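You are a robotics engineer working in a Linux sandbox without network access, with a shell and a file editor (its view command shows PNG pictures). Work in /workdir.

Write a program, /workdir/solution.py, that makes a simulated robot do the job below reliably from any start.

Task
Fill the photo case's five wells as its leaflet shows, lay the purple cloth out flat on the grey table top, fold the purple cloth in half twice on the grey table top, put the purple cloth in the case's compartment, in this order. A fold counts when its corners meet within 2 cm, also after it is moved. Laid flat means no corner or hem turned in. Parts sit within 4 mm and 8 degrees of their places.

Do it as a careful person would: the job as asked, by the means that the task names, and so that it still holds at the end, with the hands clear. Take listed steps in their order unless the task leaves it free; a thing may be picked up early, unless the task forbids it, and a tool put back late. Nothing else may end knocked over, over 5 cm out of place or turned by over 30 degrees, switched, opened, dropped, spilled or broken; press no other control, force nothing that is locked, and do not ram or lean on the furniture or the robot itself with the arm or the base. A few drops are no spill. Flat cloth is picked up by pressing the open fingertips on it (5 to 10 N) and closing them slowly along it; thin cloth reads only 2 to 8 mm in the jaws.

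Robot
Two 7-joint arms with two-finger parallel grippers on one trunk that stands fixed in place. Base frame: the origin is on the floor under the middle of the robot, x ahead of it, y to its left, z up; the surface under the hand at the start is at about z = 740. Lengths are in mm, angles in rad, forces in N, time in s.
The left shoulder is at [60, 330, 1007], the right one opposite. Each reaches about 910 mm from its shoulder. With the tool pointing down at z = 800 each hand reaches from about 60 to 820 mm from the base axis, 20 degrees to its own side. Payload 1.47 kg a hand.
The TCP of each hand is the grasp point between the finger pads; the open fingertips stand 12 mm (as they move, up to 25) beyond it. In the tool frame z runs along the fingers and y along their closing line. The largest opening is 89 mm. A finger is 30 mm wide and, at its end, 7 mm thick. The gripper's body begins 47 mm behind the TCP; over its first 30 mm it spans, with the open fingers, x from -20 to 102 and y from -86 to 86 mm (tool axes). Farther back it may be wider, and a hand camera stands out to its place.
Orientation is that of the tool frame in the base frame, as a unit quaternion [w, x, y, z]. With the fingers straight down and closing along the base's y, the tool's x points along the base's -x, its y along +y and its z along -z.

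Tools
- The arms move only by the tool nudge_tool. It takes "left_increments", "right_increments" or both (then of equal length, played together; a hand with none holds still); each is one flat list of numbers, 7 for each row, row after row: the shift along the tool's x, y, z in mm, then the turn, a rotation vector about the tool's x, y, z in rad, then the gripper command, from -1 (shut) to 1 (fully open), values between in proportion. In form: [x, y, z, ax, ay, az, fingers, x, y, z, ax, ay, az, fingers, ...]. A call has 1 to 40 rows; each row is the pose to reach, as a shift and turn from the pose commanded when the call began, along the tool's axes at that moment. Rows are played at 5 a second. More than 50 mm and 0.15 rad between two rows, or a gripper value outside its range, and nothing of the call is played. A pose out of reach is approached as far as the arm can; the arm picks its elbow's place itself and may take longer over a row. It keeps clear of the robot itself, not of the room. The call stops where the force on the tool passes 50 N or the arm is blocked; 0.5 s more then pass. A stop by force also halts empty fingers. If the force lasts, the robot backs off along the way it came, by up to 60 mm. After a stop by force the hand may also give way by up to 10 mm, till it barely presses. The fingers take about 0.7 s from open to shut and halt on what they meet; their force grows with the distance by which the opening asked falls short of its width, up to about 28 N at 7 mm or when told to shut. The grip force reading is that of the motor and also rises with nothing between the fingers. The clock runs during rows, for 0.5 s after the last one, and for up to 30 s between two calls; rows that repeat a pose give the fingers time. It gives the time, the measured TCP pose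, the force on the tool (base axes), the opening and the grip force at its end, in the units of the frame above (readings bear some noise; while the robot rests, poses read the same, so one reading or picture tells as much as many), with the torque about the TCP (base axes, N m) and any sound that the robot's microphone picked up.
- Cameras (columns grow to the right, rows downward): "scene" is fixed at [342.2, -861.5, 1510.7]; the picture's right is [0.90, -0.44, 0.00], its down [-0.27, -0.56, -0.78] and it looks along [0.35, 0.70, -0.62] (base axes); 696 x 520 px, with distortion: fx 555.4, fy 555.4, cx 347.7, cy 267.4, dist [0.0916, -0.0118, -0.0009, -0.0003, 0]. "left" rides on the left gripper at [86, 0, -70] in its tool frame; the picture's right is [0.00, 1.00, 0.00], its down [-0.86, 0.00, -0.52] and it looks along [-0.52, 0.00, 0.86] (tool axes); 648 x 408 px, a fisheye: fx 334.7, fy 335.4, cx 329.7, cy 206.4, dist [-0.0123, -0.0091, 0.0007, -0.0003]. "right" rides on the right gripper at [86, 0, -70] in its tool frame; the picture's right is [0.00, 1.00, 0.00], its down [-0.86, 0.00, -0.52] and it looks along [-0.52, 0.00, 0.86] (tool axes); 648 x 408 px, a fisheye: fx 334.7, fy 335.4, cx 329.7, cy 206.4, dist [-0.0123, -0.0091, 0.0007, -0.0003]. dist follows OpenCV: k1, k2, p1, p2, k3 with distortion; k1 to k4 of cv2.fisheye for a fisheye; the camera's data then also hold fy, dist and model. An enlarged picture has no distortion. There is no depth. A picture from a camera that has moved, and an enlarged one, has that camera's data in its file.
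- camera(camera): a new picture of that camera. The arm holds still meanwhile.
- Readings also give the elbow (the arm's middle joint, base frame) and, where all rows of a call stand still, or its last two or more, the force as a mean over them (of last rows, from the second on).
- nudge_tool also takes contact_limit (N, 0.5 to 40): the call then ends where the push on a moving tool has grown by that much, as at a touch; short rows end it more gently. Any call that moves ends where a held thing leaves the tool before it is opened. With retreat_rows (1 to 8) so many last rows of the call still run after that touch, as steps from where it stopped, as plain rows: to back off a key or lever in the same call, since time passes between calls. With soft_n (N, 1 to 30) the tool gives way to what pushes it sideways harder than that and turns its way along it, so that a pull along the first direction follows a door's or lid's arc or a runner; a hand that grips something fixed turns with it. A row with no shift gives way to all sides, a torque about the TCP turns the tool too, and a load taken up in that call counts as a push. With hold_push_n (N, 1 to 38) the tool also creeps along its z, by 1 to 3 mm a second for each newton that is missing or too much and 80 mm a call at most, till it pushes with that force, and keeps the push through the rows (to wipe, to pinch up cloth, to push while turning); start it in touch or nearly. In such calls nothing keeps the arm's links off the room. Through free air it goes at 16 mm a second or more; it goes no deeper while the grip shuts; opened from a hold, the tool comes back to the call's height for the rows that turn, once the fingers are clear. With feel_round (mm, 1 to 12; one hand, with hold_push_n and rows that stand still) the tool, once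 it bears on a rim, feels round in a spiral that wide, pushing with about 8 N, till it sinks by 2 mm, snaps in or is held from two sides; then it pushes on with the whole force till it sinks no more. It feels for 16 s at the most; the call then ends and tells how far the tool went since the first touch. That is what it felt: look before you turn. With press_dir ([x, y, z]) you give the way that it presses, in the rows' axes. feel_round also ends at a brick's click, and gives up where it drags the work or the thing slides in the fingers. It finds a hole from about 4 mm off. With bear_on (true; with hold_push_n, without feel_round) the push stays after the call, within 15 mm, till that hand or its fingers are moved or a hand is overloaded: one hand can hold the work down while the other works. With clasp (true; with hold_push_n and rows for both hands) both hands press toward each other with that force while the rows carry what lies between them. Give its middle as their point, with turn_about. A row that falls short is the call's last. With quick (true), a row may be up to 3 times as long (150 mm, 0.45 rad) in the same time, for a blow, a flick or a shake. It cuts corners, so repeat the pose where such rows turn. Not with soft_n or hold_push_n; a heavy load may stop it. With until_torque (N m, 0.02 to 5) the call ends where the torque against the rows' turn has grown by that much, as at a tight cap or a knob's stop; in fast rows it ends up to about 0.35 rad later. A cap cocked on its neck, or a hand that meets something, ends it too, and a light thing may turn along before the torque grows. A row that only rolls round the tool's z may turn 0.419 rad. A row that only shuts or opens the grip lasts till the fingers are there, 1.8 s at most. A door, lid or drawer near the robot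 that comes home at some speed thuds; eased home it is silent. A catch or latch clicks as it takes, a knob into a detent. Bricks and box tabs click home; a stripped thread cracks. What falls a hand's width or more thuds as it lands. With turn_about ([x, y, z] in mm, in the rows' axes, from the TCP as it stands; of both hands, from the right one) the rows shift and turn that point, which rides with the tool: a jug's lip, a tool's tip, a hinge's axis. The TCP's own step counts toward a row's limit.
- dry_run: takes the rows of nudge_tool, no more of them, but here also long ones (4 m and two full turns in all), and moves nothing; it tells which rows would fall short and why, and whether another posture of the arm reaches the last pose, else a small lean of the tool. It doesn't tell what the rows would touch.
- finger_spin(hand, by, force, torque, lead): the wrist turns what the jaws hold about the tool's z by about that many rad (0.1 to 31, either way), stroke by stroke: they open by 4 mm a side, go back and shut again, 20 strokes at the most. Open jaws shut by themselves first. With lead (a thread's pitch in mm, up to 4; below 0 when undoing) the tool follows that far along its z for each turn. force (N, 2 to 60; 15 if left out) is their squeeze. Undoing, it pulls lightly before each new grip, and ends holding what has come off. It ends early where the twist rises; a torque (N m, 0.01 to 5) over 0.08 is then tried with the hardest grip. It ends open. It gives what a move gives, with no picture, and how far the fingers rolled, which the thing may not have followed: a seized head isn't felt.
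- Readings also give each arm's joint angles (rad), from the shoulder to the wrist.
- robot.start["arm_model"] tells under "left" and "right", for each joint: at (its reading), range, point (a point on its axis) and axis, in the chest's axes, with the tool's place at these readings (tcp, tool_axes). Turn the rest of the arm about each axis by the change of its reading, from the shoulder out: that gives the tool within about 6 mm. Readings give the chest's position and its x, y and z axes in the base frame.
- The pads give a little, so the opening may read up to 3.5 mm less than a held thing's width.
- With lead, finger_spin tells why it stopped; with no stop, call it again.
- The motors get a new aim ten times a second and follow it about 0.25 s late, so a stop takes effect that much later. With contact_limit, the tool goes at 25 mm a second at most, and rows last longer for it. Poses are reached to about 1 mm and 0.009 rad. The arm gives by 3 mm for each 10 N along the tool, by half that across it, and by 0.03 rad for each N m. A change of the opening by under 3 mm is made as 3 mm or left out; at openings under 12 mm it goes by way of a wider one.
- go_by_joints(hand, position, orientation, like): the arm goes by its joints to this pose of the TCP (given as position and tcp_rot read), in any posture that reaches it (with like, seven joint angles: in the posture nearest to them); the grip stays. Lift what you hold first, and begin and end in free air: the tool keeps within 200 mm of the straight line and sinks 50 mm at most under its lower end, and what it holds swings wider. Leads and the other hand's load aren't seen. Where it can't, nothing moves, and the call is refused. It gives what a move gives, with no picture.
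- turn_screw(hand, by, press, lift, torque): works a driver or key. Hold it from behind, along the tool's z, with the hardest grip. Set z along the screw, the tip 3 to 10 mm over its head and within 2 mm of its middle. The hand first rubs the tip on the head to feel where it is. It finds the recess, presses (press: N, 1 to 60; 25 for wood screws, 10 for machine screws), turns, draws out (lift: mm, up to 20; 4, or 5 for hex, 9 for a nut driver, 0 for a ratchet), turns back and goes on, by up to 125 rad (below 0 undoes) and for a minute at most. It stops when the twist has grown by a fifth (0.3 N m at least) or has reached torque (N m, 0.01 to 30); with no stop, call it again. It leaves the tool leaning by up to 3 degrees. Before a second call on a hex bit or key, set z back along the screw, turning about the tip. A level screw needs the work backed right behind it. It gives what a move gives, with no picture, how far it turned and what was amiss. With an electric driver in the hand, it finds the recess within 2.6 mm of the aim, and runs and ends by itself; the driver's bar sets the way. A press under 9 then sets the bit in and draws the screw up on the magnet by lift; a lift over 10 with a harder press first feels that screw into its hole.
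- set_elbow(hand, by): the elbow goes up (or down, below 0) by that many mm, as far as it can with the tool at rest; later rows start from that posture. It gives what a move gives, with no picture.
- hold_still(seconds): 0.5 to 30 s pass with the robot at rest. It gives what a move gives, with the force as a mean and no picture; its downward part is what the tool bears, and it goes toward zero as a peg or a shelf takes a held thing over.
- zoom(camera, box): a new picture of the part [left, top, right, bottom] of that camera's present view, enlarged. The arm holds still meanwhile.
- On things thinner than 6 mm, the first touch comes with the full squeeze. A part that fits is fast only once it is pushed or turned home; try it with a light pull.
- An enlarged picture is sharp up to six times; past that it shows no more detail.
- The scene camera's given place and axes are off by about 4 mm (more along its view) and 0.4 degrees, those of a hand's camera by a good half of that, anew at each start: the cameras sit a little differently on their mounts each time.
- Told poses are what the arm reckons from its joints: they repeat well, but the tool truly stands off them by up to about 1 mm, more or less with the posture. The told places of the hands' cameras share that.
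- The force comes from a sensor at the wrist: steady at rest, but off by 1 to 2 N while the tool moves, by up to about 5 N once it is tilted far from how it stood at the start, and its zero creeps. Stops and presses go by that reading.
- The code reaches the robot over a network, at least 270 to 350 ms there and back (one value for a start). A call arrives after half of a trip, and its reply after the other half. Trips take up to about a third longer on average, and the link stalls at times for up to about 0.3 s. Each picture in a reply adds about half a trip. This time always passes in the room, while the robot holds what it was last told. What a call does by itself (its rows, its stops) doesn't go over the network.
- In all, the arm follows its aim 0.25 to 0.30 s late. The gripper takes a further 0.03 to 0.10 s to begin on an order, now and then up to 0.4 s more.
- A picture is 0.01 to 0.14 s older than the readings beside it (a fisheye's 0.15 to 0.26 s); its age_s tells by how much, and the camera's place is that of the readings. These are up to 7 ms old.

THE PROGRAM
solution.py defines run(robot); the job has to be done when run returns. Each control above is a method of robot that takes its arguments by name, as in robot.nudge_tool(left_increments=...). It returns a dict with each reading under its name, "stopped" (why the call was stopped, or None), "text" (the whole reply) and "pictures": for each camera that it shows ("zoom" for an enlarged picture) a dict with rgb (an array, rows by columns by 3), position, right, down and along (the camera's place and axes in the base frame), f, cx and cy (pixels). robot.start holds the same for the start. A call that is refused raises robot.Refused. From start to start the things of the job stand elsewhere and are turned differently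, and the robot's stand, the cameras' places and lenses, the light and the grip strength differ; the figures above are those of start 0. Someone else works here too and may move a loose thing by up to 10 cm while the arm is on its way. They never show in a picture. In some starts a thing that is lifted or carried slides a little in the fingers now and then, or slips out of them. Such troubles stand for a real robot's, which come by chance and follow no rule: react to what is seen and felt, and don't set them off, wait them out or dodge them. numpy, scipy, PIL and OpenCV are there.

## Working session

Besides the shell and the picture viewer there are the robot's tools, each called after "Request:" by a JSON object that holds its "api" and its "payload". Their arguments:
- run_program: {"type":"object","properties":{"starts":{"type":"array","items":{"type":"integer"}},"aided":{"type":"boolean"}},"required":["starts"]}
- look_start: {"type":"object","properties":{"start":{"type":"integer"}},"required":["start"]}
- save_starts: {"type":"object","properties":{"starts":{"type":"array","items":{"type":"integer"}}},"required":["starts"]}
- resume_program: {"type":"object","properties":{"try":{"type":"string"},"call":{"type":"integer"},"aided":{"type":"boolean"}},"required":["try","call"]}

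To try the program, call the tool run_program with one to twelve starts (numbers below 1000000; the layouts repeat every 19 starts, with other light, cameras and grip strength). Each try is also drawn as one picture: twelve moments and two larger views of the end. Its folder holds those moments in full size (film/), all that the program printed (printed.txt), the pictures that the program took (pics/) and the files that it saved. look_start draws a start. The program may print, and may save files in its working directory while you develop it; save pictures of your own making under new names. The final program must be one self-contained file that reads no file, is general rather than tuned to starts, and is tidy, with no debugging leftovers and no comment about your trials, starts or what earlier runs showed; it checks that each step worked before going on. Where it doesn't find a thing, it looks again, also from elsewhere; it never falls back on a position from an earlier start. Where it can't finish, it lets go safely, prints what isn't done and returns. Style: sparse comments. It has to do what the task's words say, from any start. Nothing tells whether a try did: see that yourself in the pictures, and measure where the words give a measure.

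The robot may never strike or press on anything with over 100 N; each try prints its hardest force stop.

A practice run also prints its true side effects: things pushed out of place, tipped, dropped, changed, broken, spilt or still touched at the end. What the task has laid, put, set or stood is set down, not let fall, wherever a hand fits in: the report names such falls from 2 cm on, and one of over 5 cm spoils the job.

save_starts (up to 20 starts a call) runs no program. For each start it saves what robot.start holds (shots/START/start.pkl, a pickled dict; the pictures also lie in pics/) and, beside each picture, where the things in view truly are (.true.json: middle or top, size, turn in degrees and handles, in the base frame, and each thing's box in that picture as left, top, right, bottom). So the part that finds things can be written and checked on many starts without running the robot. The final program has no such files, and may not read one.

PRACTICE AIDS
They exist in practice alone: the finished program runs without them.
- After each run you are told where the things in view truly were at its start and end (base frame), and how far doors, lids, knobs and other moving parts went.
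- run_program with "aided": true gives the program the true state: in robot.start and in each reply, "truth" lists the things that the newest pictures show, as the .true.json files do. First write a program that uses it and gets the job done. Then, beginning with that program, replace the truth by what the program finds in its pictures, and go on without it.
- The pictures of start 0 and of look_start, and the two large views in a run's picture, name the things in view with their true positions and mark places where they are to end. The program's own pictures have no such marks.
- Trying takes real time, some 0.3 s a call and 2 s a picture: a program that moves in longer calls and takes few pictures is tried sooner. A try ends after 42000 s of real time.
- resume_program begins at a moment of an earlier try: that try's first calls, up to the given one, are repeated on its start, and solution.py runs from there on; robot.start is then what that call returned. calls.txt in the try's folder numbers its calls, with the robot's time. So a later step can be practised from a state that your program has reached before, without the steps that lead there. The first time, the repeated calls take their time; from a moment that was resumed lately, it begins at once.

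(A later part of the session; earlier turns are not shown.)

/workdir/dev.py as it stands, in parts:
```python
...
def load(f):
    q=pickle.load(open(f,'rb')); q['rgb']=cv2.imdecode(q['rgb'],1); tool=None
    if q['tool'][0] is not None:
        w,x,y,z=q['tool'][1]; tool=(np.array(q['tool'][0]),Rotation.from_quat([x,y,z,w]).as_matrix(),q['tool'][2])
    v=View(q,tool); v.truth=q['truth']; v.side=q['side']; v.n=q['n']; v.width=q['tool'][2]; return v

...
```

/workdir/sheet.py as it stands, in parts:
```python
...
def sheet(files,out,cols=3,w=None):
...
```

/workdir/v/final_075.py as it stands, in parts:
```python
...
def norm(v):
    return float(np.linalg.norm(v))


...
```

Request:
{"api": "run_program", "payload": {"starts": [237,238,239,240,241,242,243,244,245,246,247,248], "aided": false}}

```text
start 237: the program ran to its end; ended at 1378 s after 531 calls; force stops 0; side effects: none; picture: runs/075_start237/film.png
truly, at the start (base frame, mm): orange photo case middle [425.0, -301.0, 753.0], turned -75.0 degrees; puck light middle [523.0, -525.0, 765.0], turned -90.0 degrees; macro lens middle [279.0, -502.0, 768.0], turned -112.0 degrees; ball head middle [337.0, -525.0, 777.0], turned -90.0 degrees; putty pot middle [449.0, -525.0, 767.0], turned -90.0 degrees; lens spray middle [352.0, -456.0, 751.0], turned 137.0 degrees; purple cloth middle [388.0, 1.0, 760.0], its own corners [[395.0, 116.0, 741.0], [452.0, -10.0, 741.0], [312.0, -42.0, 741.0], [317.0, -38.0, 741.0]], 23% lying open; grey table top top [599.0, -160.0, 740.0], turned 90.0 degrees; case's compartment top [479.0, -286.0, 745.0], turned -75.0 degrees; narrow plywood board middle [405.0, -525.0, 744.0], turned -90.0 degrees; cross coupler middle [545.0, -685.0,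 753.0], turned -45.0 degrees; nylon spacer middle [640.0, -680.0, 758.0], turned -90.0 degrees; nylon spacer middle [640.0, -710.0, 758.0], turned -90.0 degrees; teal gear motor middle [545.0, -786.0, 758.0], turned -90.0 degrees; pin rack middle [640.0, -725.0, 747.0], turned -90.0 degrees; brass thumb nut middle [640.0, -740.0, 754.0], turned -90.0 degrees
truly, at the end (base frame, mm): orange photo case middle [427.0, -301.0, 753.0], turned -76.0 degrees; puck light middle [306.0, -263.0, 768.0], turned -61.0 degrees; macro lens middle [297.0, -335.0, 771.0], turned -52.0 degrees; ball head middle [356.0, -327.0, 780.0], turned -60.0 degrees; putty pot middle [313.0, -403.0, 770.0], turned -91.0 degrees; lens spray middle [371.0, -389.0, 783.0], turned -125.0 degrees; purple cloth middle [477.0, -287.0, 747.0], its own corners [[529.0, -180.0, 756.0], [534.0, -190.0, 753.0], [537.0, -189.0, 747.0], [524.0, -182.0, 753.0]], 27% lying open; grey table top top [599.0, -160.0, 740.0], turned 90.0 degrees; case's compartment top [481.0, -287.0, 745.0], turned -76.0 degrees; narrow plywood board middle [405.0, -525.0, 744.0], turned -90.0 degrees; cross coupler middle [545.0, -685.0, 753.0], turned -45.0 degrees
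truly, parts that move: door lever turns from 0 (shut) to 40 (open) degrees: -0 at the start, -0 to -0 on the way, -0 at the end
Done: the wells are filled and the cloth lies folded in the compartment.

start 238: the program ran to its end; ended at 1811 s after 641 calls; force stops 0; side effects: none; picture: runs/075_start238/film.png
truly, at the start (base frame, mm): orange photo case middle [591.0, -153.0, 753.0], turned 4.0 degrees; puck light middle [573.0, -442.0, 765.0], turned -121.0 degrees; macro lens middle [329.0, -397.0, 768.0], turned -96.0 degrees; ball head middle [392.0, -403.0, 777.0], turned -96.0 degrees; putty pot middle [504.0, -414.0, 767.0], turned -96.0 degrees; lens spray middle [447.0, -409.0, 780.0], turned -96.0 degrees; purple cloth middle [421.0, -7.0, 762.0], its own corners [[401.0, 100.0, 741.0], [488.0, 17.0, 741.0], [364.0, -54.0, 741.0], [450.0, -75.0, 767.0]], 20% lying open; grey table top top [649.0, -60.0, 740.0], turned 90.0 degrees; case's compartment top [588.0, -97.0, 745.0], turned 4.0 degrees; narrow plywood board middle [460.0, -410.0, 744.0], turned -96.0 degrees
truly, at the end (base frame, mm): orange photo case middle [591.0, -153.0, 753.0], turned 4.0 degrees; puck light middle [530.0, -265.0, 768.0], turned -91.0 degrees; macro lens middle [600.0, -285.0, 771.0], turned -96.0 degrees; ball head middle [604.0, -228.0, 780.0], turned -53.0 degrees; putty pot middle [670.0, -282.0, 770.0], turned -94.0 degrees; lens spray middle [666.0, -224.0, 783.0], turned -81.0 degrees; purple cloth middle [587.0, -106.0, 748.0], its own corners [[660.0, -16.0, 748.0], [663.0, -17.0, 747.0], [660.0, -25.0, 746.0], [662.0, -21.0, 753.0]], 27% lying open; grey table top top [649.0, -60.0, 740.0], turned 90.0 degrees; case's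 compartment top [588.0, -97.0, 745.0], turned 4.0 degrees; narrow plywood board middle [460.0, -410.0, 744.0], turned -96.0 degrees; cross coupler middle [595.0, -585.0, 753.0], turned -45.0 degrees; teal gear motor middle [595.0, -686.0, 758.0], turned -90.0 degrees; nylon spacer middle [690.0, -580.0, 758.0], turned -90.0 degrees
truly, parts that move: door lever turns from 0 (shut) to 40 (open) degrees: -0 at the start, -0 to -0 on the way, -0 at the end
Done: the wells are filled and the cloth lies folded in the compartment.

start 239: the program ran to its end; ended at 800 s after 344 calls; force stops 0; side effects: none; picture: runs/075_start239/film.png
truly, at the start (base frame, mm): orange photo case middle [492.0, -174.0, 753.0], turned -68.0 degrees; puck light middle [579.0, -443.0, 765.0], turned -8.0 degrees; macro lens middle [327.0, -437.0, 768.0], turned -85.0 degrees; ball head middle [391.0, -431.0, 777.0], turned -85.0 degrees; putty pot middle [503.0, -420.0, 767.0], turned -85.0 degrees; lens spray middle [449.0, -354.0, 751.0], turned -175.0 degrees; purple cloth middle [435.0, 158.0, 758.0], its own corners [[469.0, 264.0, 741.0], [489.0, 133.0, 741.0], [365.0, 131.0, 757.0], [344.0, 148.0, 741.0]], 25% lying open; grey table top top [649.0, -60.0, 740.0], turned 90.0 degrees; case's compartment top [544.0, -153.0, 745.0], turned -68.0 degrees; narrow plywood board middle [459.0, -425.0, 744.0], turned -85.0 degrees; cross coupler middle [595.0, -585.0, 753.0], turned -45.0 degrees; nylon spacer middle [690.0, -580.0, 758.0], turned -90.0 degrees; nylon spacer middle [690.0, -610.0, 758.0], turned -90.0 degrees; roller post middle [765.0, -558.0, 760.0], turned -90.0 degrees
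truly, at the end (base frame, mm): orange photo case middle [492.0, -174.0, 753.0], turned -68.0 degrees; puck light middle [366.0, -152.0, 768.0], turned 52.0 degrees; macro lens middle [368.0, -224.0, 771.0], turned -69.0 degrees; ball head middle [425.0, -210.0, 780.0], turned -54.0 degrees; putty pot middle [393.0, -289.0, 770.0], turned -53.0 degrees; lens spray middle [449.0, -268.0, 783.0], turned -120.0 degrees; purple cloth middle [544.0, -148.0, 747.0], its own corners [[589.0, -45.0, 749.0], [582.0, -40.0, 746.0], [584.0, -41.0, 746.0], [584.0, -41.0, 749.0]], 27% lying open; grey table top top [649.0, -60.0, 740.0], turned 90.0 degrees; case's compartment top [544.0, -152.0, 745.0], turned -68.0 degrees; narrow plywood board middle [459.0, -425.0, 744.0], turned -85.0 degrees; cross coupler middle [595.0, -585.0, 753.0], turned -45.0 degrees; teal gear motor middle [595.0, -686.0, 758.0], turned -90.0 degrees; nylon spacer middle [690.0, -580.0, 758.0], turned -90.0 degrees
Done: the wells are filled and the cloth lies folded in the compartment.

start 240: the program ran to its end; ended at 873 s after 351 calls; force stops 0; side effects: none; picture: runs/075_start240/film.png
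truly, at the start (base frame, mm): orange photo case middle [577.0, -225.0, 753.0], turned -87.0 degrees; puck light middle [574.0, -439.0, 765.0], turned -93.0 degrees; macro lens middle [325.0, -426.0, 768.0], turned -93.0 degrees; ball head middle [392.0, -359.0, 754.0], turned 61.0 degrees; putty pot middle [511.0, -459.0, 767.0], turned -149.0 degrees; lens spray middle [453.0, -441.0, 780.0], turned 13.0 degrees; purple cloth middle [387.0, 87.0, 759.0], its own corners [[386.0, 209.0, 741.0], [445.0, 94.0, 741.0], [340.0, 42.0, 763.0], [365.0, -2.0, 762.0]], 22% lying open; grey table top top [649.0, -60.0, 740.0], turned 90.0 degrees; case's compartment top [633.0, -222.0, 745.0], turned -87.0 degrees; narrow plywood board middle [456.0, -433.0, 744.0], turned -93.0 degrees; cross coupler middle [595.0, -585.0, 753.0], turned -45.0 degrees; nylon spacer middle [690.0, -580.0, 758.0], turned -90.0 degrees; photo kit leaflet middle [870.0, -230.0, 873.0], turned -92.0 degrees; nylon spacer middle [690.0, -610.0, 758.0], turned -90.0 degrees
truly, at the end (base frame, mm): orange photo case middle [578.0, -228.0, 753.0], turned -88.0 degrees; puck light middle [468.0, -164.0, 768.0], turned -34.0 degrees; macro lens middle [445.0, -232.0, 771.0], turned -79.0 degrees; ball head middle [503.0, -238.0, 780.0], turned -99.0 degrees; putty pot middle [445.0, -301.0, 770.0], turned -118.0 degrees; lens spray middle [503.0, -302.0, 783.0], turned 26.0 degrees; purple cloth middle [625.0, -227.0, 747.0], its own corners [[536.0, -150.0, 746.0], [548.0, -149.0, 746.0], [538.0, -151.0, 751.0], [539.0, -148.0, 751.0]], 26% lying open; grey table top top [649.0, -60.0, 740.0], turned 90.0 degrees; case's compartment top [634.0, -226.0, 745.0], turned -88.0 degrees; narrow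 plywood board middle [456.0, -433.0, 744.0], turned -93.0 degrees; cross coupler middle [595.0, -585.0, 753.0], turned -45.0 degrees; teal gear motor middle [595.0, -686.0, 758.0], turned -90.0 degrees; nylon spacer middle [690.0, -580.0, 758.0], turned -90.0 degrees
Done: the wells are filled and the cloth lies folded in the compartment.

start 241: the program ran to its end; ended at 955 s after 379 calls; force stops 0; side effects: none; picture: runs/075_start241/film.png
truly, at the start (base frame, mm): orange photo case middle [437.0, -180.0, 753.0], turned -95.0 degrees; puck light middle [522.0, -393.0, 765.0], turned -111.0 degrees; macro lens middle [273.0, -375.0, 768.0], turned -90.0 degrees; ball head middle [337.0, -375.0, 777.0], turned -90.0 degrees; putty pot middle [448.0, -403.0, 767.0], turned -139.0 degrees; lens spray middle [362.0, -307.0, 762.0], turned -140.0 degrees; purple cloth middle [389.0, 92.0, 757.0], its own corners [[389.0, 211.0, 741.0], [443.0, 95.0, 741.0], [311.0, -6.0, 789.0], [334.0, 15.0, 753.0]], 22% lying open; grey table top top [599.0, -10.0, 740.0], turned 90.0 degrees; case's compartment top [493.0, -184.0, 745.0], turned -95.0 degrees; narrow plywood board middle [405.0, -375.0, 744.0], turned -90.0 degrees; cross coupler middle [545.0, -535.0, 753.0], turned -45.0 degrees; nylon spacer middle [640.0, -530.0, 758.0], turned -90.0 degrees; nylon spacer middle [640.0, -560.0, 758.0], turned -90.0 degrees; photo kit leaflet middle [835.0, -172.0, 873.0], turned -77.0 degrees; roller post middle [715.0, -508.0, 760.0], turned -90.0 degrees; pin rack middle [640.0, -575.0, 747.0], turned -90.0 degrees
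truly, at the end (base frame, mm): orange photo case middle [438.0, -182.0, 753.0], turned -95.0 degrees; puck light middle [337.0, -105.0, 768.0], turned -52.0 degrees; macro lens middle [306.0, -170.0, 771.0], turned -31.0 degrees; ball head middle [362.0, -183.0, 780.0], turned -60.0 degrees; putty pot middle [297.0, -240.0, 770.0], turned -110.0 degrees; lens spray middle [356.0, -245.0, 783.0], turned -81.0 degrees; purple cloth middle [491.0, -188.0, 747.0], its own corners [[578.0, -120.0, 752.0], [575.0, -113.0, 747.0], [581.0, -112.0, 748.0], [575.0, -115.0, 754.0]], 26% lying open; grey table top top [599.0, -10.0, 740.0], turned 90.0 degrees; case's compartment top [494.0, -188.0, 745.0], turned -95.0 degrees; narrow plywood board middle [405.0, -375.0, 744.0], turned -90.0 degrees; cross coupler middle [545.0, -535.0, 753.0], turned -45.0 degrees; teal gear motor middle [545.0, -636.0, 758.0], turned -90.0 degrees; nylon spacer middle [640.0, -530.0, 758.0], turned -90.0 degrees; nylon spacer middle [640.0, -560.0, 758.0], turned -90.0 degrees; brass thumb nut middle [640.0, -590.0, 754.0], turned -90.0 degrees; pin rack middle [640.0, -575.0, 747.0], turned -90.0 degrees
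Done: the wells are filled and the cloth lies folded in the compartment.

start 242: the program ran to its end; ended at 717 s after 292 calls; force stops 0; side effects: none; picture: runs/075_start242/film.png
truly, at the start (base frame, mm): orange photo case middle [416.0, -238.0, 753.0], turned -91.0 degrees; puck light middle [525.0, -450.0, 765.0], turned -90.0 degrees; macro lens middle [273.0, -425.0, 768.0], turned -90.0 degrees; ball head middle [337.0, -425.0, 777.0], turned -90.0 degrees; putty pot middle [462.0, -397.0, 767.0], turned 8.0 degrees; lens spray middle [392.0, -425.0, 780.0], turned -90.0 degrees; purple cloth middle [358.0, 99.0, 761.0], its own corners [[374.0, 207.0, 741.0], [427.0, 87.0, 741.0], [259.0, -32.0, 764.0], [297.0, 83.0, 741.0]], 22% lying open; grey table top top [599.0, -60.0, 740.0], turned 90.0 degrees; case's compartment top [472.0, -239.0, 745.0], turned -91.0 degrees; narrow plywood board middle [405.0, -425.0, 744.0], turned -90.0 degrees; cross coupler middle [545.0, -585.0, 753.0], turned -45.0 degrees; nylon spacer middle [640.0, -580.0, 758.0], turned -90.0 degrees; nylon spacer middle [640.0, -610.0, 758.0], turned -90.0 degrees
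truly, at the end (base frame, mm): orange photo case middle [417.0, -238.0, 753.0], turned -91.0 degrees; puck light middle [309.0, -168.0, 768.0], turned -30.0 degrees; macro lens middle [283.0, -236.0, 771.0], turned -45.0 degrees; ball head middle [342.0, -245.0, 780.0], turned -64.0 degrees; putty pot middle [281.0, -306.0, 770.0], turned -7.0 degrees; lens spray middle [340.0, -307.0, 783.0], turned -90.0 degrees; purple cloth middle [471.0, -235.0, 747.0], its own corners [[555.0, -154.0, 749.0], [547.0, -154.0, 746.0], [553.0, -151.0, 748.0], [551.0, -152.0, 749.0]], 27% lying open; grey table top top [599.0, -60.0, 740.0], turned 90.0 degrees; case's compartment top [473.0, -239.0, 745.0], turned -91.0 degrees; narrow plywood board middle [405.0, -425.0, 744.0], turned -90.0 degrees; cross coupler middle [545.0, -585.0, 753.0], turned -45.0 degrees; nylon spacer middle [640.0, -580.0, 758.0], turned -90.0 degrees; teal gear motor middle [545.0, -686.0, 758.0], turned -90.0 degrees; nylon spacer middle [640.0, -610.0, 758.0], turned -90.0 degrees; brass thumb nut middle [640.0, -640.0, 754.0], turned -90.0 degrees; pin rack middle [640.0, -625.0, 747.0], turned -90.0 degrees
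Done: the wells are filled and the cloth lies folded in the compartment.

start 243: the program ran to its end; ended at 1151 s after 434 calls; force stops 0; side effects: none; picture: runs/075_start243/film.png
truly, at the start (base frame, mm): orange photo case middle [464.0, -128.0, 753.0], turned 73.0 degrees; puck light middle [508.0, -393.0, 765.0], turned 83.0 degrees; macro lens middle [275.0, -355.0, 768.0], turned -94.0 degrees; ball head middle [339.0, -359.0, 777.0], turned -94.0 degrees; putty pot middle [435.0, -331.0, 767.0], turned 94.0 degrees; lens spray middle [400.0, -385.0, 780.0], turned -83.0 degrees; purple cloth middle [334.0, 171.0, 757.0], its own corners [[360.0, 288.0, 741.0], [392.0, 157.0, 740.0], [214.0, 107.0, 767.0], [235.0, 119.0, 741.0]], 27% lying open; grey table top top [599.0, -10.0, 740.0], turned 90.0 degrees; case's compartment top [411.0, -112.0, 745.0], turned 73.0 degrees; narrow plywood board middle [406.0, -364.0, 744.0], turned -94.0 degrees
truly, at the end (base frame, mm): orange photo case middle [464.0, -128.0, 753.0], turned 73.0 degrees; puck light middle [548.0, -226.0, 768.0], turned 98.0 degrees; macro lens middle [593.0, -167.0, 771.0], turned -64.0 degrees; ball head middle [541.0, -143.0, 780.0], turned -109.0 degrees; putty pot middle [615.0, -102.0, 770.0], turned 122.0 degrees; lens spray middle [559.0, -84.0, 783.0], turned -38.0 degrees; purple cloth middle [414.0, -110.0, 747.0], its own corners [[516.0, -57.0, 746.0], [516.0, -54.0, 746.0], [518.0, -55.0, 747.0], [511.0, -63.0, 749.0]], 27% lying open; grey table top top [599.0, -10.0, 740.0], turned 90.0 degrees; case's compartment top [411.0, -112.0, 745.0], turned 73.0 degrees; narrow plywood board middle [406.0, -364.0, 744.0], turned -94.0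 degrees; cross coupler middle [545.0, -535.0, 753.0], turned -45.0 degrees; teal gear motor middle [545.0, -636.0, 758.0], turned -90.0 degrees; nylon spacer middle [640.0, -530.0, 758.0], turned -90.0 degrees; nylon spacer middle [640.0, -560.0, 758.0], turned -90.0 degrees; brass thumb nut middle [640.0, -590.0, 754.0], turned -90.0 degrees; pin rack middle [640.0, -575.0, 747.0], turned -90.0 degrees
Done: the wells are filled and the cloth lies folded in the compartment.

start 244: the program ran to its end; ended at 692 s after 299 calls; force stops 0; side effects: none; picture: runs/075_start244/film.png
truly, at the start (base frame, mm): orange photo case middle [555.0, -127.0, 753.0], turned -6.0 degrees; puck light middle [572.0, -394.0, 765.0], turned -95.0 degrees; macro lens middle [323.0, -372.0, 768.0], turned -95.0 degrees; ball head middle [379.0, -342.0, 777.0], turned -60.0 degrees; putty pot middle [498.0, -388.0, 767.0], turned -95.0 degrees; lens spray middle [432.0, -392.0, 780.0], turned -73.0 degrees; purple cloth middle [402.0, 188.0, 758.0], its own corners [[429.0, 295.0, 741.0], [469.0, 169.0, 742.0], [283.0, 91.0, 741.0], [383.0, 119.0, 768.0]], 21% lying open; grey table top top [649.0, -10.0, 740.0], turned 90.0 degrees; case's compartment top [561.0, -72.0, 745.0], turned -6.0 degrees; narrow plywood board middle [455.0, -384.0, 744.0], turned -95.0 degrees
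truly, at the end (base frame, mm): orange photo case middle [555.0, -127.0, 753.0], turned -6.0 degrees; puck light middle [476.0, -227.0, 768.0], turned -65.0 degrees; macro lens middle [541.0, -260.0, 771.0], turned -95.0 degrees; ball head middle [556.0, -203.0, 780.0], turned -60.0 degrees; putty pot middle [611.0, -268.0, 770.0], turned -94.0 degrees; lens spray middle [617.0, -210.0, 783.0], turned -59.0 degrees; purple cloth middle [566.0, -76.0, 747.0], its own corners [[653.0, -6.0, 746.0], [653.0, -2.0, 746.0], [658.0, -2.0, 747.0], [655.0, -7.0, 749.0]], 26% lying open; grey table top top [649.0, -10.0, 740.0], turned 90.0 degrees; case's compartment top [561.0, -72.0, 745.0], turned -6.0 degrees; narrow plywood board middle [455.0, -384.0, 744.0], turned -95.0 degrees; cross coupler middle [595.0, -535.0, 753.0], turned -45.0 degrees; teal gear motor middle [595.0, -636.0, 758.0], turned -90.0 degrees; nylon spacer middle [690.0, -530.0, 758.0], turned -90.0 degrees; nylon spacer middle [690.0, -560.0, 758.0], turned -90.0 degrees
Done: the wells are filled and the cloth lies folded in the compartment.

start 245: the program ran to its end; ended at 1126 s after 467 calls; force stops 0; side effects: none; picture: runs/075_start245/film.png
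truly, at the start (base frame, mm): orange photo case middle [557.0, -100.0, 753.0], turned -78.0 degrees; puck light middle [578.0, -294.0, 765.0], turned 83.0 degrees; macro lens middle [323.0, -325.0, 768.0], turned -90.0 degrees; ball head middle [387.0, -325.0, 777.0], turned -90.0 degrees; putty pot middle [442.0, -264.0, 756.0], turned -174.0 degrees; lens spray middle [472.0, -341.0, 780.0], turned -49.0 degrees; purple cloth middle [453.0, 97.0, 759.0], its own corners [[447.0, 213.0, 741.0], [514.0, 94.0, 742.0], [367.0, -1.0, 741.0], [404.0, 4.0, 796.0]], 22% lying open; grey table top top [648.0, 40.0, 740.0], turned 90.0 degrees; case's compartment top [612.0, -88.0, 745.0], turned -78.0 degrees; narrow plywood board middle [455.0, -325.0, 744.0], turned -90.0 degrees
truly, at the end (base frame, mm): orange photo case middle [557.0, -99.0, 753.0], turned -78.0 degrees; puck light middle [437.0, -57.0, 768.0], turned 123.0 degrees; macro lens middle [426.0, -128.0, 771.0], turned -75.0 degrees; ball head middle [485.0, -123.0, 780.0], turned -75.0 degrees; putty pot middle [441.0, -197.0, 770.0], turned -174.0 degrees; lens spray middle [498.0, -183.0, 783.0], turned -34.0 degrees; purple cloth middle [611.0, -85.0, 747.0], its own corners [[672.0, 12.0, 746.0], [670.0, 14.0, 746.0], [672.0, 14.0, 752.0], [673.0, 5.0, 753.0]], 27% lying open; grey table top top [648.0, 40.0, 740.0], turned 90.0 degrees; case's compartment top [611.0, -87.0, 745.0], turned -78.0 degrees; narrow plywood board middle [455.0, -325.0, 744.0], turned -90.0 degrees; cross coupler middle [595.0, -485.0, 753.0], turned -45.0 degrees; teal gear motor middle [595.0, -586.0, 758.0], turned -90.0 degrees; nylon spacer middle [690.0, -480.0, 758.0], turned -90.0 degrees; nylon spacer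 middle [690.0, -510.0, 758.0], turned -90.0 degrees; brass thumb nut middle [690.0, -540.0, 754.0], turned -90.0 degrees; pin rack middle [690.0, -525.0, 747.0], turned -90.0 degrees
Done: the wells are filled and the cloth lies folded in the compartment.

start 246: the program ran to its end; ended at 845 s after 348 calls; force stops 0; side effects: none; picture: runs/075_start246/film.png
truly, at the start (base frame, mm): orange photo case middle [560.0, -205.0, 753.0], turned -80.0 degrees; puck light middle [673.0, -425.0, 765.0], turned -90.0 degrees; macro lens middle [423.0, -425.0, 768.0], turned -90.0 degrees; ball head middle [503.0, -445.0, 777.0], turned -176.0 degrees; putty pot middle [599.0, -436.0, 767.0], turned -134.0 degrees; lens spray middle [525.0, -399.0, 780.0], turned -179.0 degrees; purple cloth middle [487.0, 62.0, 758.0], its own corners [[499.0, 198.0, 741.0], [534.0, 68.0, 741.0], [380.0, 5.0, 761.0], [390.0, 9.0, 741.0]], 23% lying open; grey table top top [749.0, -60.0, 740.0], turned 90.0 degrees; case's compartment top [616.0, -196.0, 745.0], turned -80.0 degrees; narrow plywood board middle [555.0, -425.0, 744.0], turned -90.0 degrees; cross coupler middle [695.0, -585.0, 753.0], turned -45.0 degrees
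truly, at the end (base frame, mm): orange photo case middle [560.0, -205.0, 753.0], turned -80.0 degrees; puck light middle [442.0, -156.0, 768.0], turned -45.0 degrees; macro lens middle [429.0, -228.0, 771.0], turned -75.0 degrees; ball head middle [487.0, -226.0, 780.0], turned -160.0 degrees; putty pot middle [441.0, -297.0, 770.0], turned -119.0 degrees; lens spray middle [498.0, -287.0, 783.0], turned -164.0 degrees; purple cloth middle [603.0, -197.0, 748.0], its own corners [[664.0, -101.0, 747.0], [654.0, -98.0, 747.0], [661.0, -96.0, 754.0], [660.0, -103.0, 752.0]], 26% lying open; grey table top top [749.0, -60.0, 740.0], turned 90.0 degrees; case's compartment top [616.0, -196.0, 745.0], turned -80.0 degrees; narrow plywood board middle [555.0, -425.0, 744.0], turned -90.0 degrees
Done: the wells are filled and the cloth lies folded in the compartment.

start 247: the program ran to its end; ended at 3169 s after 1055 calls; force stops 0; side effects: none; picture: runs/075_start247/film.png
truly, at the start (base frame, mm): orange photo case middle [561.0, -133.0, 753.0], turned -84.0 degrees; puck light middle [625.0, -392.0, 765.0], turned -102.0 degrees; macro lens middle [380.0, -341.0, 768.0], turned -102.0 degrees; ball head middle [435.0, -373.0, 777.0], turned 132.0 degrees; putty pot middle [562.0, -387.0, 767.0], turned -48.0 degrees; lens spray middle [497.0, -365.0, 780.0], turned -102.0 degrees; purple cloth middle [423.0, 136.0, 759.0], its own corners [[456.0, 253.0, 741.0], [487.0, 131.0, 741.0], [344.0, 104.0, 741.0], [334.0, 107.0, 741.0]], 25% lying open; grey table top top [699.0, -10.0, 740.0], turned 90.0 degrees; case's compartment top [617.0, -127.0, 745.0], turned -84.0 degrees; narrow plywood board middle [510.0, -368.0, 744.0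], turned -102.0 degrees; cross coupler middle [645.0, -535.0, 753.0], turned -45.0 degrees
truly, at the end (base frame, mm): orange photo case middle [561.0, -133.0, 753.0], turned -84.0 degrees; puck light middle [447.0, -76.0, 768.0], turned -44.0 degrees; macro lens middle [428.0, -146.0, 771.0], turned -72.0 degrees; ball head middle [486.0, -148.0, 780.0], turned 162.0 degrees; putty pot middle [435.0, -217.0, 770.0], turned -18.0 degrees; lens spray middle [492.0, -209.0, 783.0], turned -87.0 degrees; purple cloth middle [461.0, 183.0, 742.0], its own corners [[641.0, 344.0, 741.0], [605.0, 28.0, 742.0], [299.0, 19.0, 741.0], [298.0, 355.0, 751.0]], 96% lying open; grey table top top [699.0, -10.0, 740.0], turned 90.0 degrees; case's compartment top [617.0, -127.0, 745.0], turned -84.0 degrees; narrow plywood board middle [510.0, -368.0, 744.0], turned -102.0 degrees; cross coupler middle [645.0, -535.0, 753.0], turned -45.0 degrees; teal gear motor middle [645.0, -636.0, 758.0], turned -90.0 degrees
Stopped: the cloth would not lie flat. Not done: lay the cloth flat, fold the cloth, fold the cloth again, put the cloth in the compartment.

start 248: the program ran to its end; ended at 792 s after 326 calls; force stops 0; side effects: none; picture: runs/075_start248/film.png
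truly, at the start (base frame, mm): orange photo case middle [572.0, -289.0, 753.0], turned -99.0 degrees; puck light middle [625.0, -537.0, 765.0], turned -96.0 degrees; macro lens middle [376.0, -512.0, 768.0], turned -96.0 degrees; ball head middle [439.0, -518.0, 777.0], turned -96.0 degrees; putty pot middle [551.0, -530.0, 767.0], turned -96.0 degrees; lens spray middle [494.0, -524.0, 780.0], turned -96.0 degrees; purple cloth middle [436.0, -91.0, 761.0], its own corners [[423.0, 28.0, 741.0], [506.0, -63.0, 741.0], [377.0, -218.0, 740.0], [378.0, -183.0, 752.0]], 22% lying open; grey table top top [699.0, -160.0, 740.0], turned 90.0 degrees; case's compartment top [627.0, -297.0, 745.0], turned -99.0 degrees; narrow plywood board middle [507.0, -525.0, 744.0], turned -96.0 degrees; cross coupler middle [645.0, -685.0, 753.0], turned -45.0 degrees
truly, at the end (base frame, mm): orange photo case middle [572.0, -290.0, 753.0], turned -98.0 degrees; puck light middle [474.0, -206.0, 768.0], turned -66.0 degrees; macro lens middle [439.0, -272.0, 771.0], turned -51.0 degrees; ball head middle [496.0, -287.0, 780.0], turned -96.0 degrees; putty pot middle [428.0, -340.0, 770.0], turned -36.0 degrees; lens spray middle [486.0, -347.0, 783.0], turned -34.0 degrees; purple cloth middle [630.0, -296.0, 747.0], its own corners [[724.0, -231.0, 749.0], [717.0, -227.0, 746.0], [723.0, -228.0, 746.0], [724.0, -227.0, 748.0]], 27% lying open; grey table top top [699.0, -160.0, 740.0], turned 90.0 degrees; case's compartment top [627.0, -298.0, 745.0], turned -98.0 degrees; narrow plywood board middle [507.0, -525.0, 744.0], turned -96.0 degrees
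Done: the wells are filled and the cloth lies folded in the compartment.
```

```bash
cd /workdir; python3 - <<'EOF'
import numpy as np
C={237:[[529,-180,756],[534,-190,753],[537,-189,747],[524,-182,753]],238:[[660,-16,748],[663,-17,747],[660,-25,746],[662,-21,753]],239:[[589,-45,749],[582,-40,746],[584,-41,746],[584,-41,749]],240:[[536,-150,746],[548,-149,746],[538,-151,751],[539,-148,751]],241:[[578,-120,752],[575,-113,747],[581,-112,748],[575,-115,754]],242:[[555,-154,749],[547,-154,746],[553,-151,748],[551,-152,749]],243:[[516,-57,746],[516,-54,746],[518,-55,747],[511,-63,749]],244:[[653,-6,746],[653,-2,746],[658,-2,747],[655,-7,749]],245:[[672,12,746],[670,14,746],[672,14,752],[673,5,753]],246:[[664,-101,747],[654,-98,747],[661,-96,754],[660,-103,752]],248:[[724,-231,749],[717,-227,746],[723,-228,746],[724,-227,748]]}
for k,c in C.items():
    c=np.array(c,float); print(k, round(np.linalg.norm(c[:,None]-c,axis=2).max(),1))
EOF
ls runs/075_start247 runs/075_start247/pics | head -20; ls runs/075_start247/pics | wc -l; grep -c . runs/075_start247/calls.txt; sed -n 1,5p runs/075_start247/calls.txt; cat show.py sheet.py
```

```text
237 15.9
238 9.2
239 9.1
240 12.0
241 9.4
242 8.5
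243 10.8
244 6.5
245 11.8
246 10.4
248 8.6
runs/075_start247:
calls.txt
film
film.png
pics
printed.txt
solution.py

runs/075_start247/pics:
000_left.json
000_left.png
000_right.json
000_right.png
000_scene.json
000_scene.png
002_left.json
002_left.png
003_right.json
003_right.png
007_zoom.json
596
1055
1 3.4 s nudge_tool
2 3.7 s camera
3 4.2 s camera
4 7.3 s nudge_tool
5 9.6 s nudge_tool
"""show.py cols width RUN_start:n ..."""
import sys,pickle,cv2,numpy as np
from sheet import sheet
ims=[]
for a in sys.argv[3:]:
    r,n=a.split(':'); r,s=r.split('_'); q=pickle.load(open(f'runs/{int(r):03d}_start{s}/pk/{int(n):03d}.pkl','rb'))
    im=cv2.imdecode(q['rgb'],1)[:,:,::-1].copy(); cv2.putText(im,a,(5,24),0,.8,(0,0,255),2); ims.append(im)
sheet(ims,'v/a.png',int(sys.argv[1]),int(sys.argv[2]))
import sys,cv2,numpy as np,os
def sheet(files,out,cols=3,w=None):
    ims=[cv2.imread(f) if isinstance(f,str) else f for f in files]
    if w: ims=[cv2.resize(i,(w,int(i.shape[0]*w/i.shape[1])),interpolation=cv2.INTER_AREA) for i in ims]
    H=max(i.shape[0] for i in ims);W=max(i.shape[1] for i in ims)
    rows=(len(ims)+cols-1)//cols
    S=np.zeros((rows*H,cols*W,3),np.uint8)
    for k,i in enumerate(ims):
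        y,x=k//cols*H,k%cols*W
        S[y:y+i.shape[0],x:x+i.shape[1]]=i
        if isinstance(files[k],str): cv2.putText(S,os.path.basename(files[k])[:-4],(x+4,y+16),0,0.5,(0,0,255),1)
    cv2.imwrite(out,S)
if __name__=='__main__':
    sheet(sys.argv[4:],sys.argv[1],int(sys.argv[2]),int(sys.argv[3]) or None)
```

View /workdir/runs/075_start247/film.png

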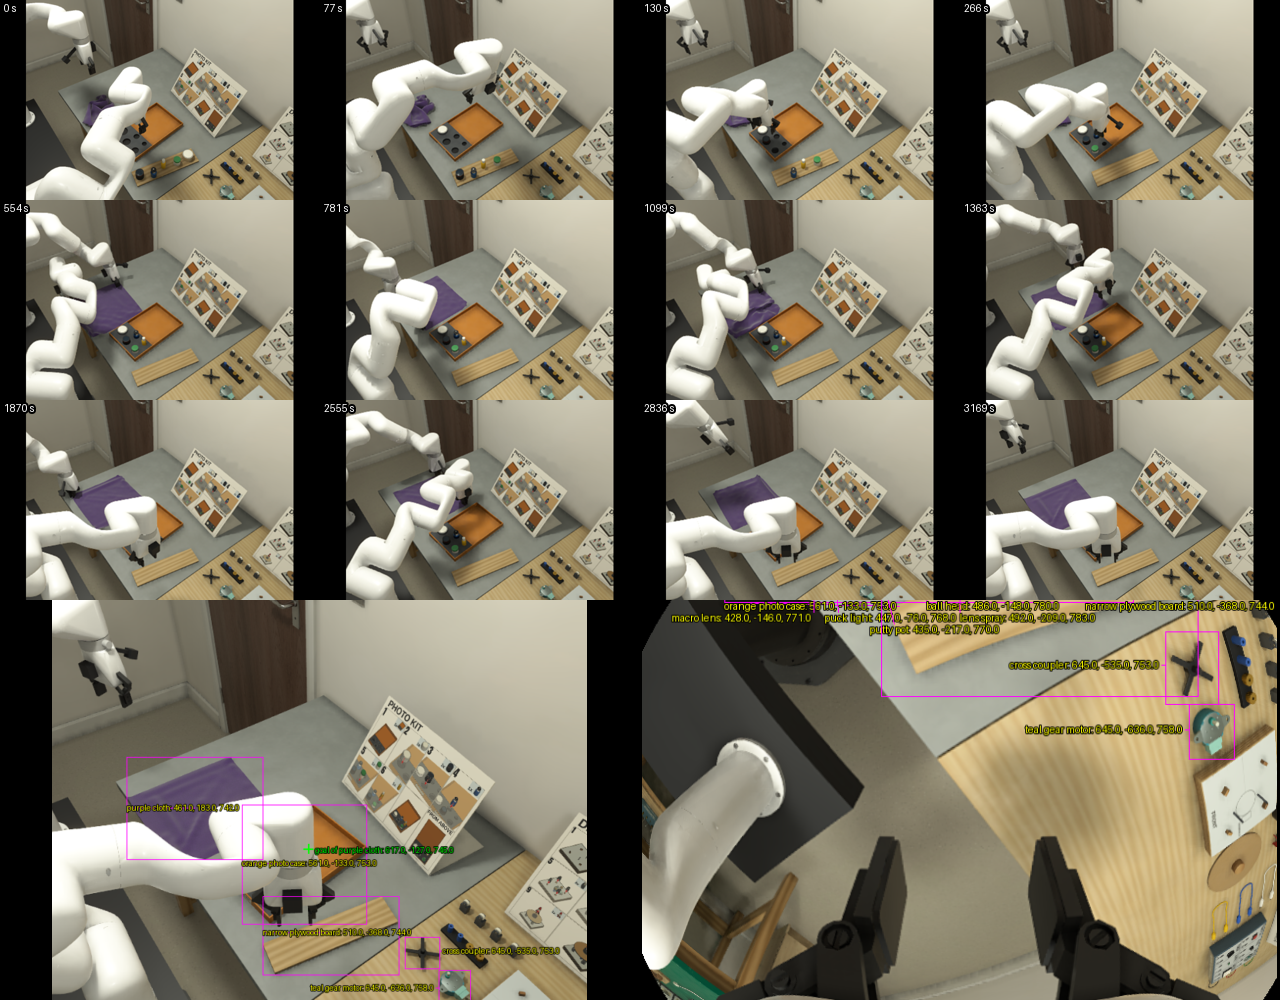

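```bash
cd /workdir && python3 - <<'EOF'
import glob,json,cv2,numpy as np
from sheet import sheet
fs=[]
for f in sorted(glob.glob('runs/075_start247/pics/*_zoom.json'),key=lambda f:int(f.split('/')[-1].split('_')[0])):
    j=json.load(open(f)); n=int(f.split('/')[-1].split('_')[0])
    if j['position'][2]>1150 and n>80: fs.append(f[:-5]+'.png')
print(len(fs),[f.split('/')[-1][:-9] for f in fs]); print(j.keys())
sheet(fs[:24],'v/a.png',6,260); sheet(fs[24:],'v/b.png',6,260)
EOF
```

```text
59 ['190', '210', '228', '248', '266', '282', '301', '318', '335', '351', '371', '387', '402', '419', '435', '451', '469', '472', '483', '498', '516', '530', '546', '563', '579', '596', '613', '629', '645', '659', '676', '693', '696', '728', '744', '763', '780', '796', '812', '828', '842', '858', '873', '890', '906', '922', '939', '955', '971', '986', '1001', '1017', '1033', '1048', '1064', '1081', '1097', '1113', '1130']
dict_keys(['position', 'right', 'down', 'along', 'f', 'cx', 'cy', 'age_s'])
```

View /workdir/v/a.png

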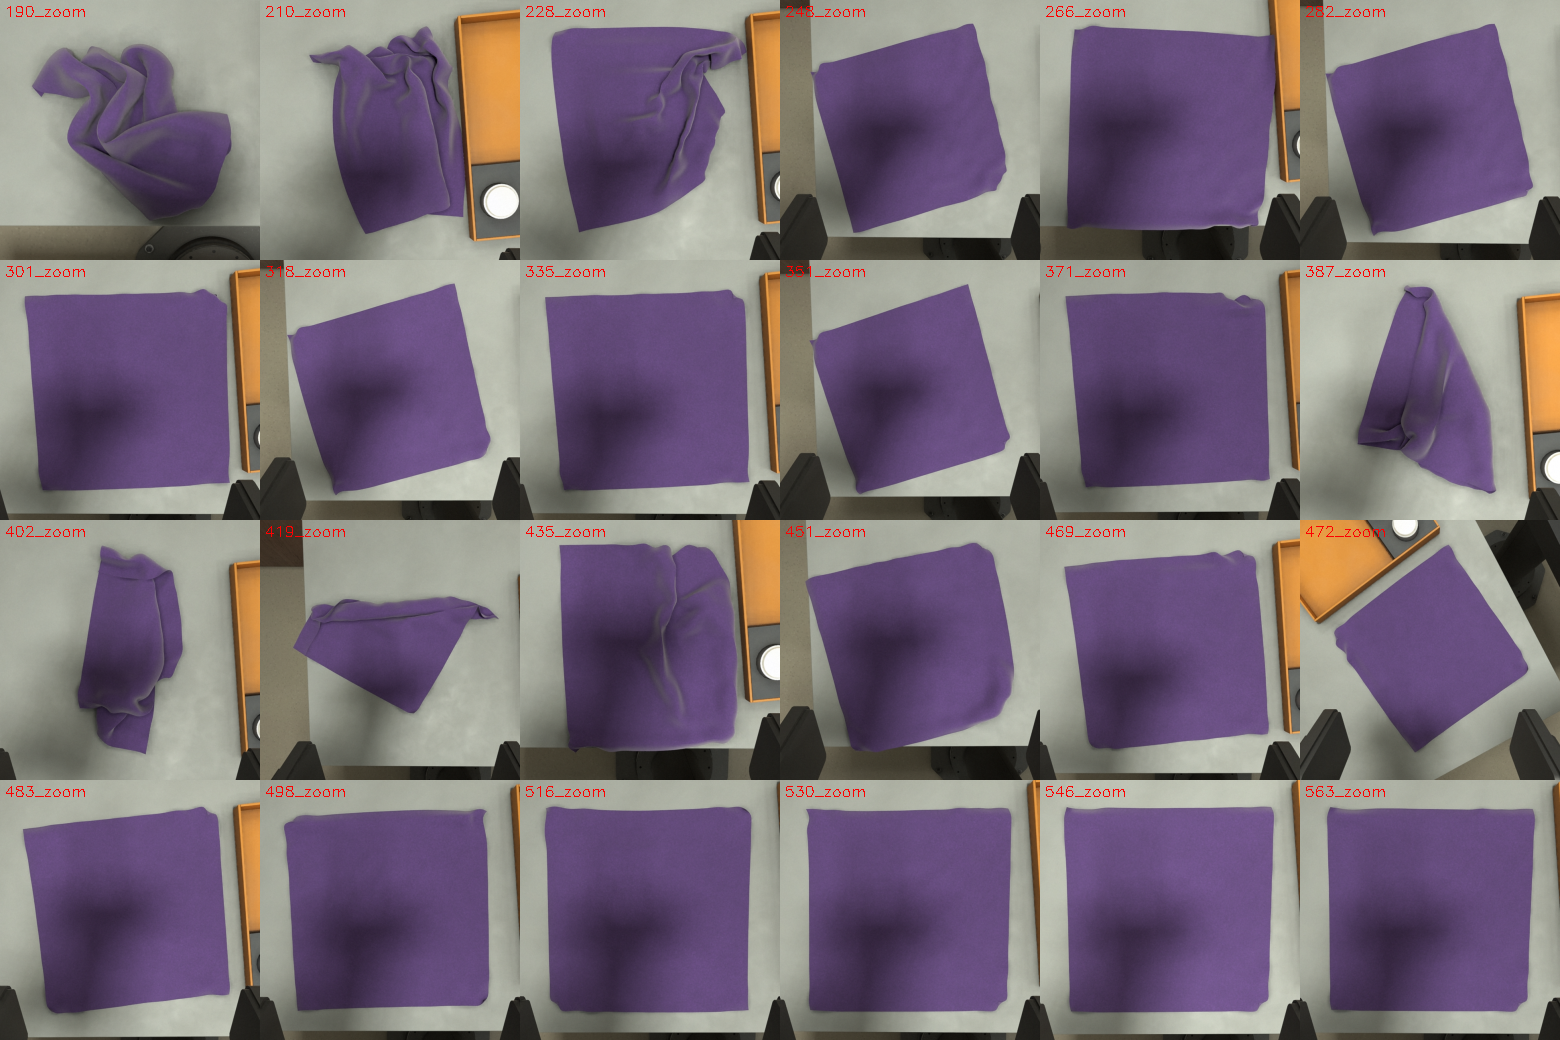

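View /workdir/v/b.png

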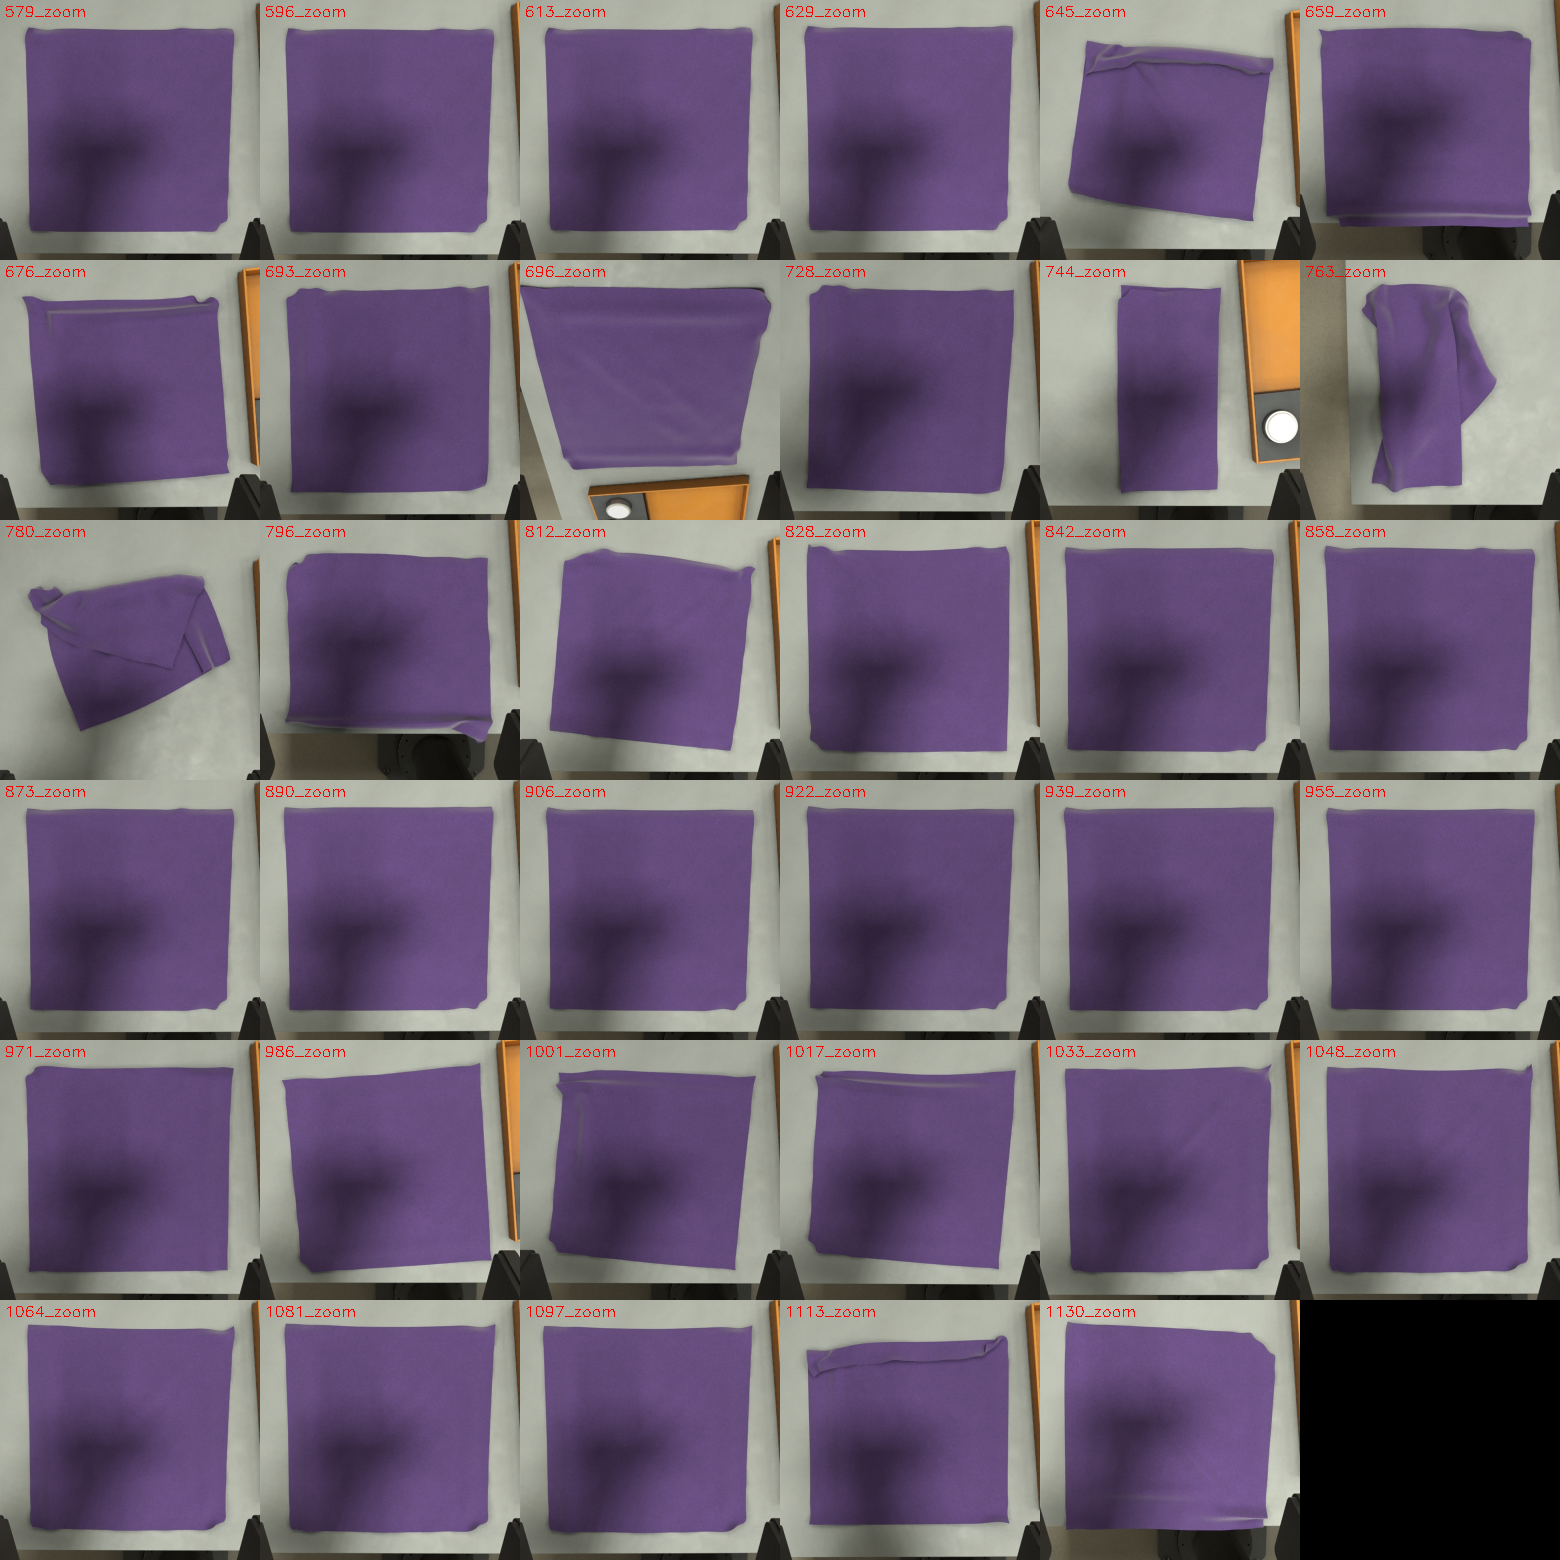

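```bash
cd /workdir && python3 - <<'EOF'
import cv2,numpy as np
from sheet import sheet
spots={228:(.9,.2),248:(.85,.68),266:(.83,.83),282:(.88,.72),301:(.82,.15),318:(.85,.7),335:(.83,.15),351:(.86,.7),371:(.8,.17),469:(.8,.15),472:(.17,.45),483:(.8,.13),498:(.85,.82),516:(.15,.85),530:(.83,.85),629:(.83,.85),645:(.9,.25),659:(.85,.15),676:(.8,.15),693:(.15,.14),696:(.92,.14),728:(.16,.14),744:(.35,.13),796:(.15,.16),828:(.15,.86),955:(.83,.85),971:(.14,.13),986:(.2,.85),1113:(.85,.17),1130:(.85,.17)}
ims=[]
for n,(u,v) in spots.items():
    im=cv2.imread(f'runs/075_start247/pics/{n}_zoom.png'); h,w=im.shape[:2]; r=int(.11*w); im=cv2.copyMakeBorder(im,r,r,r,r,cv2.BORDER_CONSTANT)
    c=im[int(v*h):int(v*h)+2*r,int(u*w):int(u*w)+2*r]; c=cv2.resize(c,(250,250),interpolation=cv2.INTER_CUBIC)
    c=np.clip((c.astype(float)-30)*1.6,0,255).astype(np.uint8); cv2.putText(c,str(n),(4,18),0,.6,(0,0,255),2); ims.append(c)
sheet(ims,'v/a.png',6,250)
EOF
```

```text
(no output)
```

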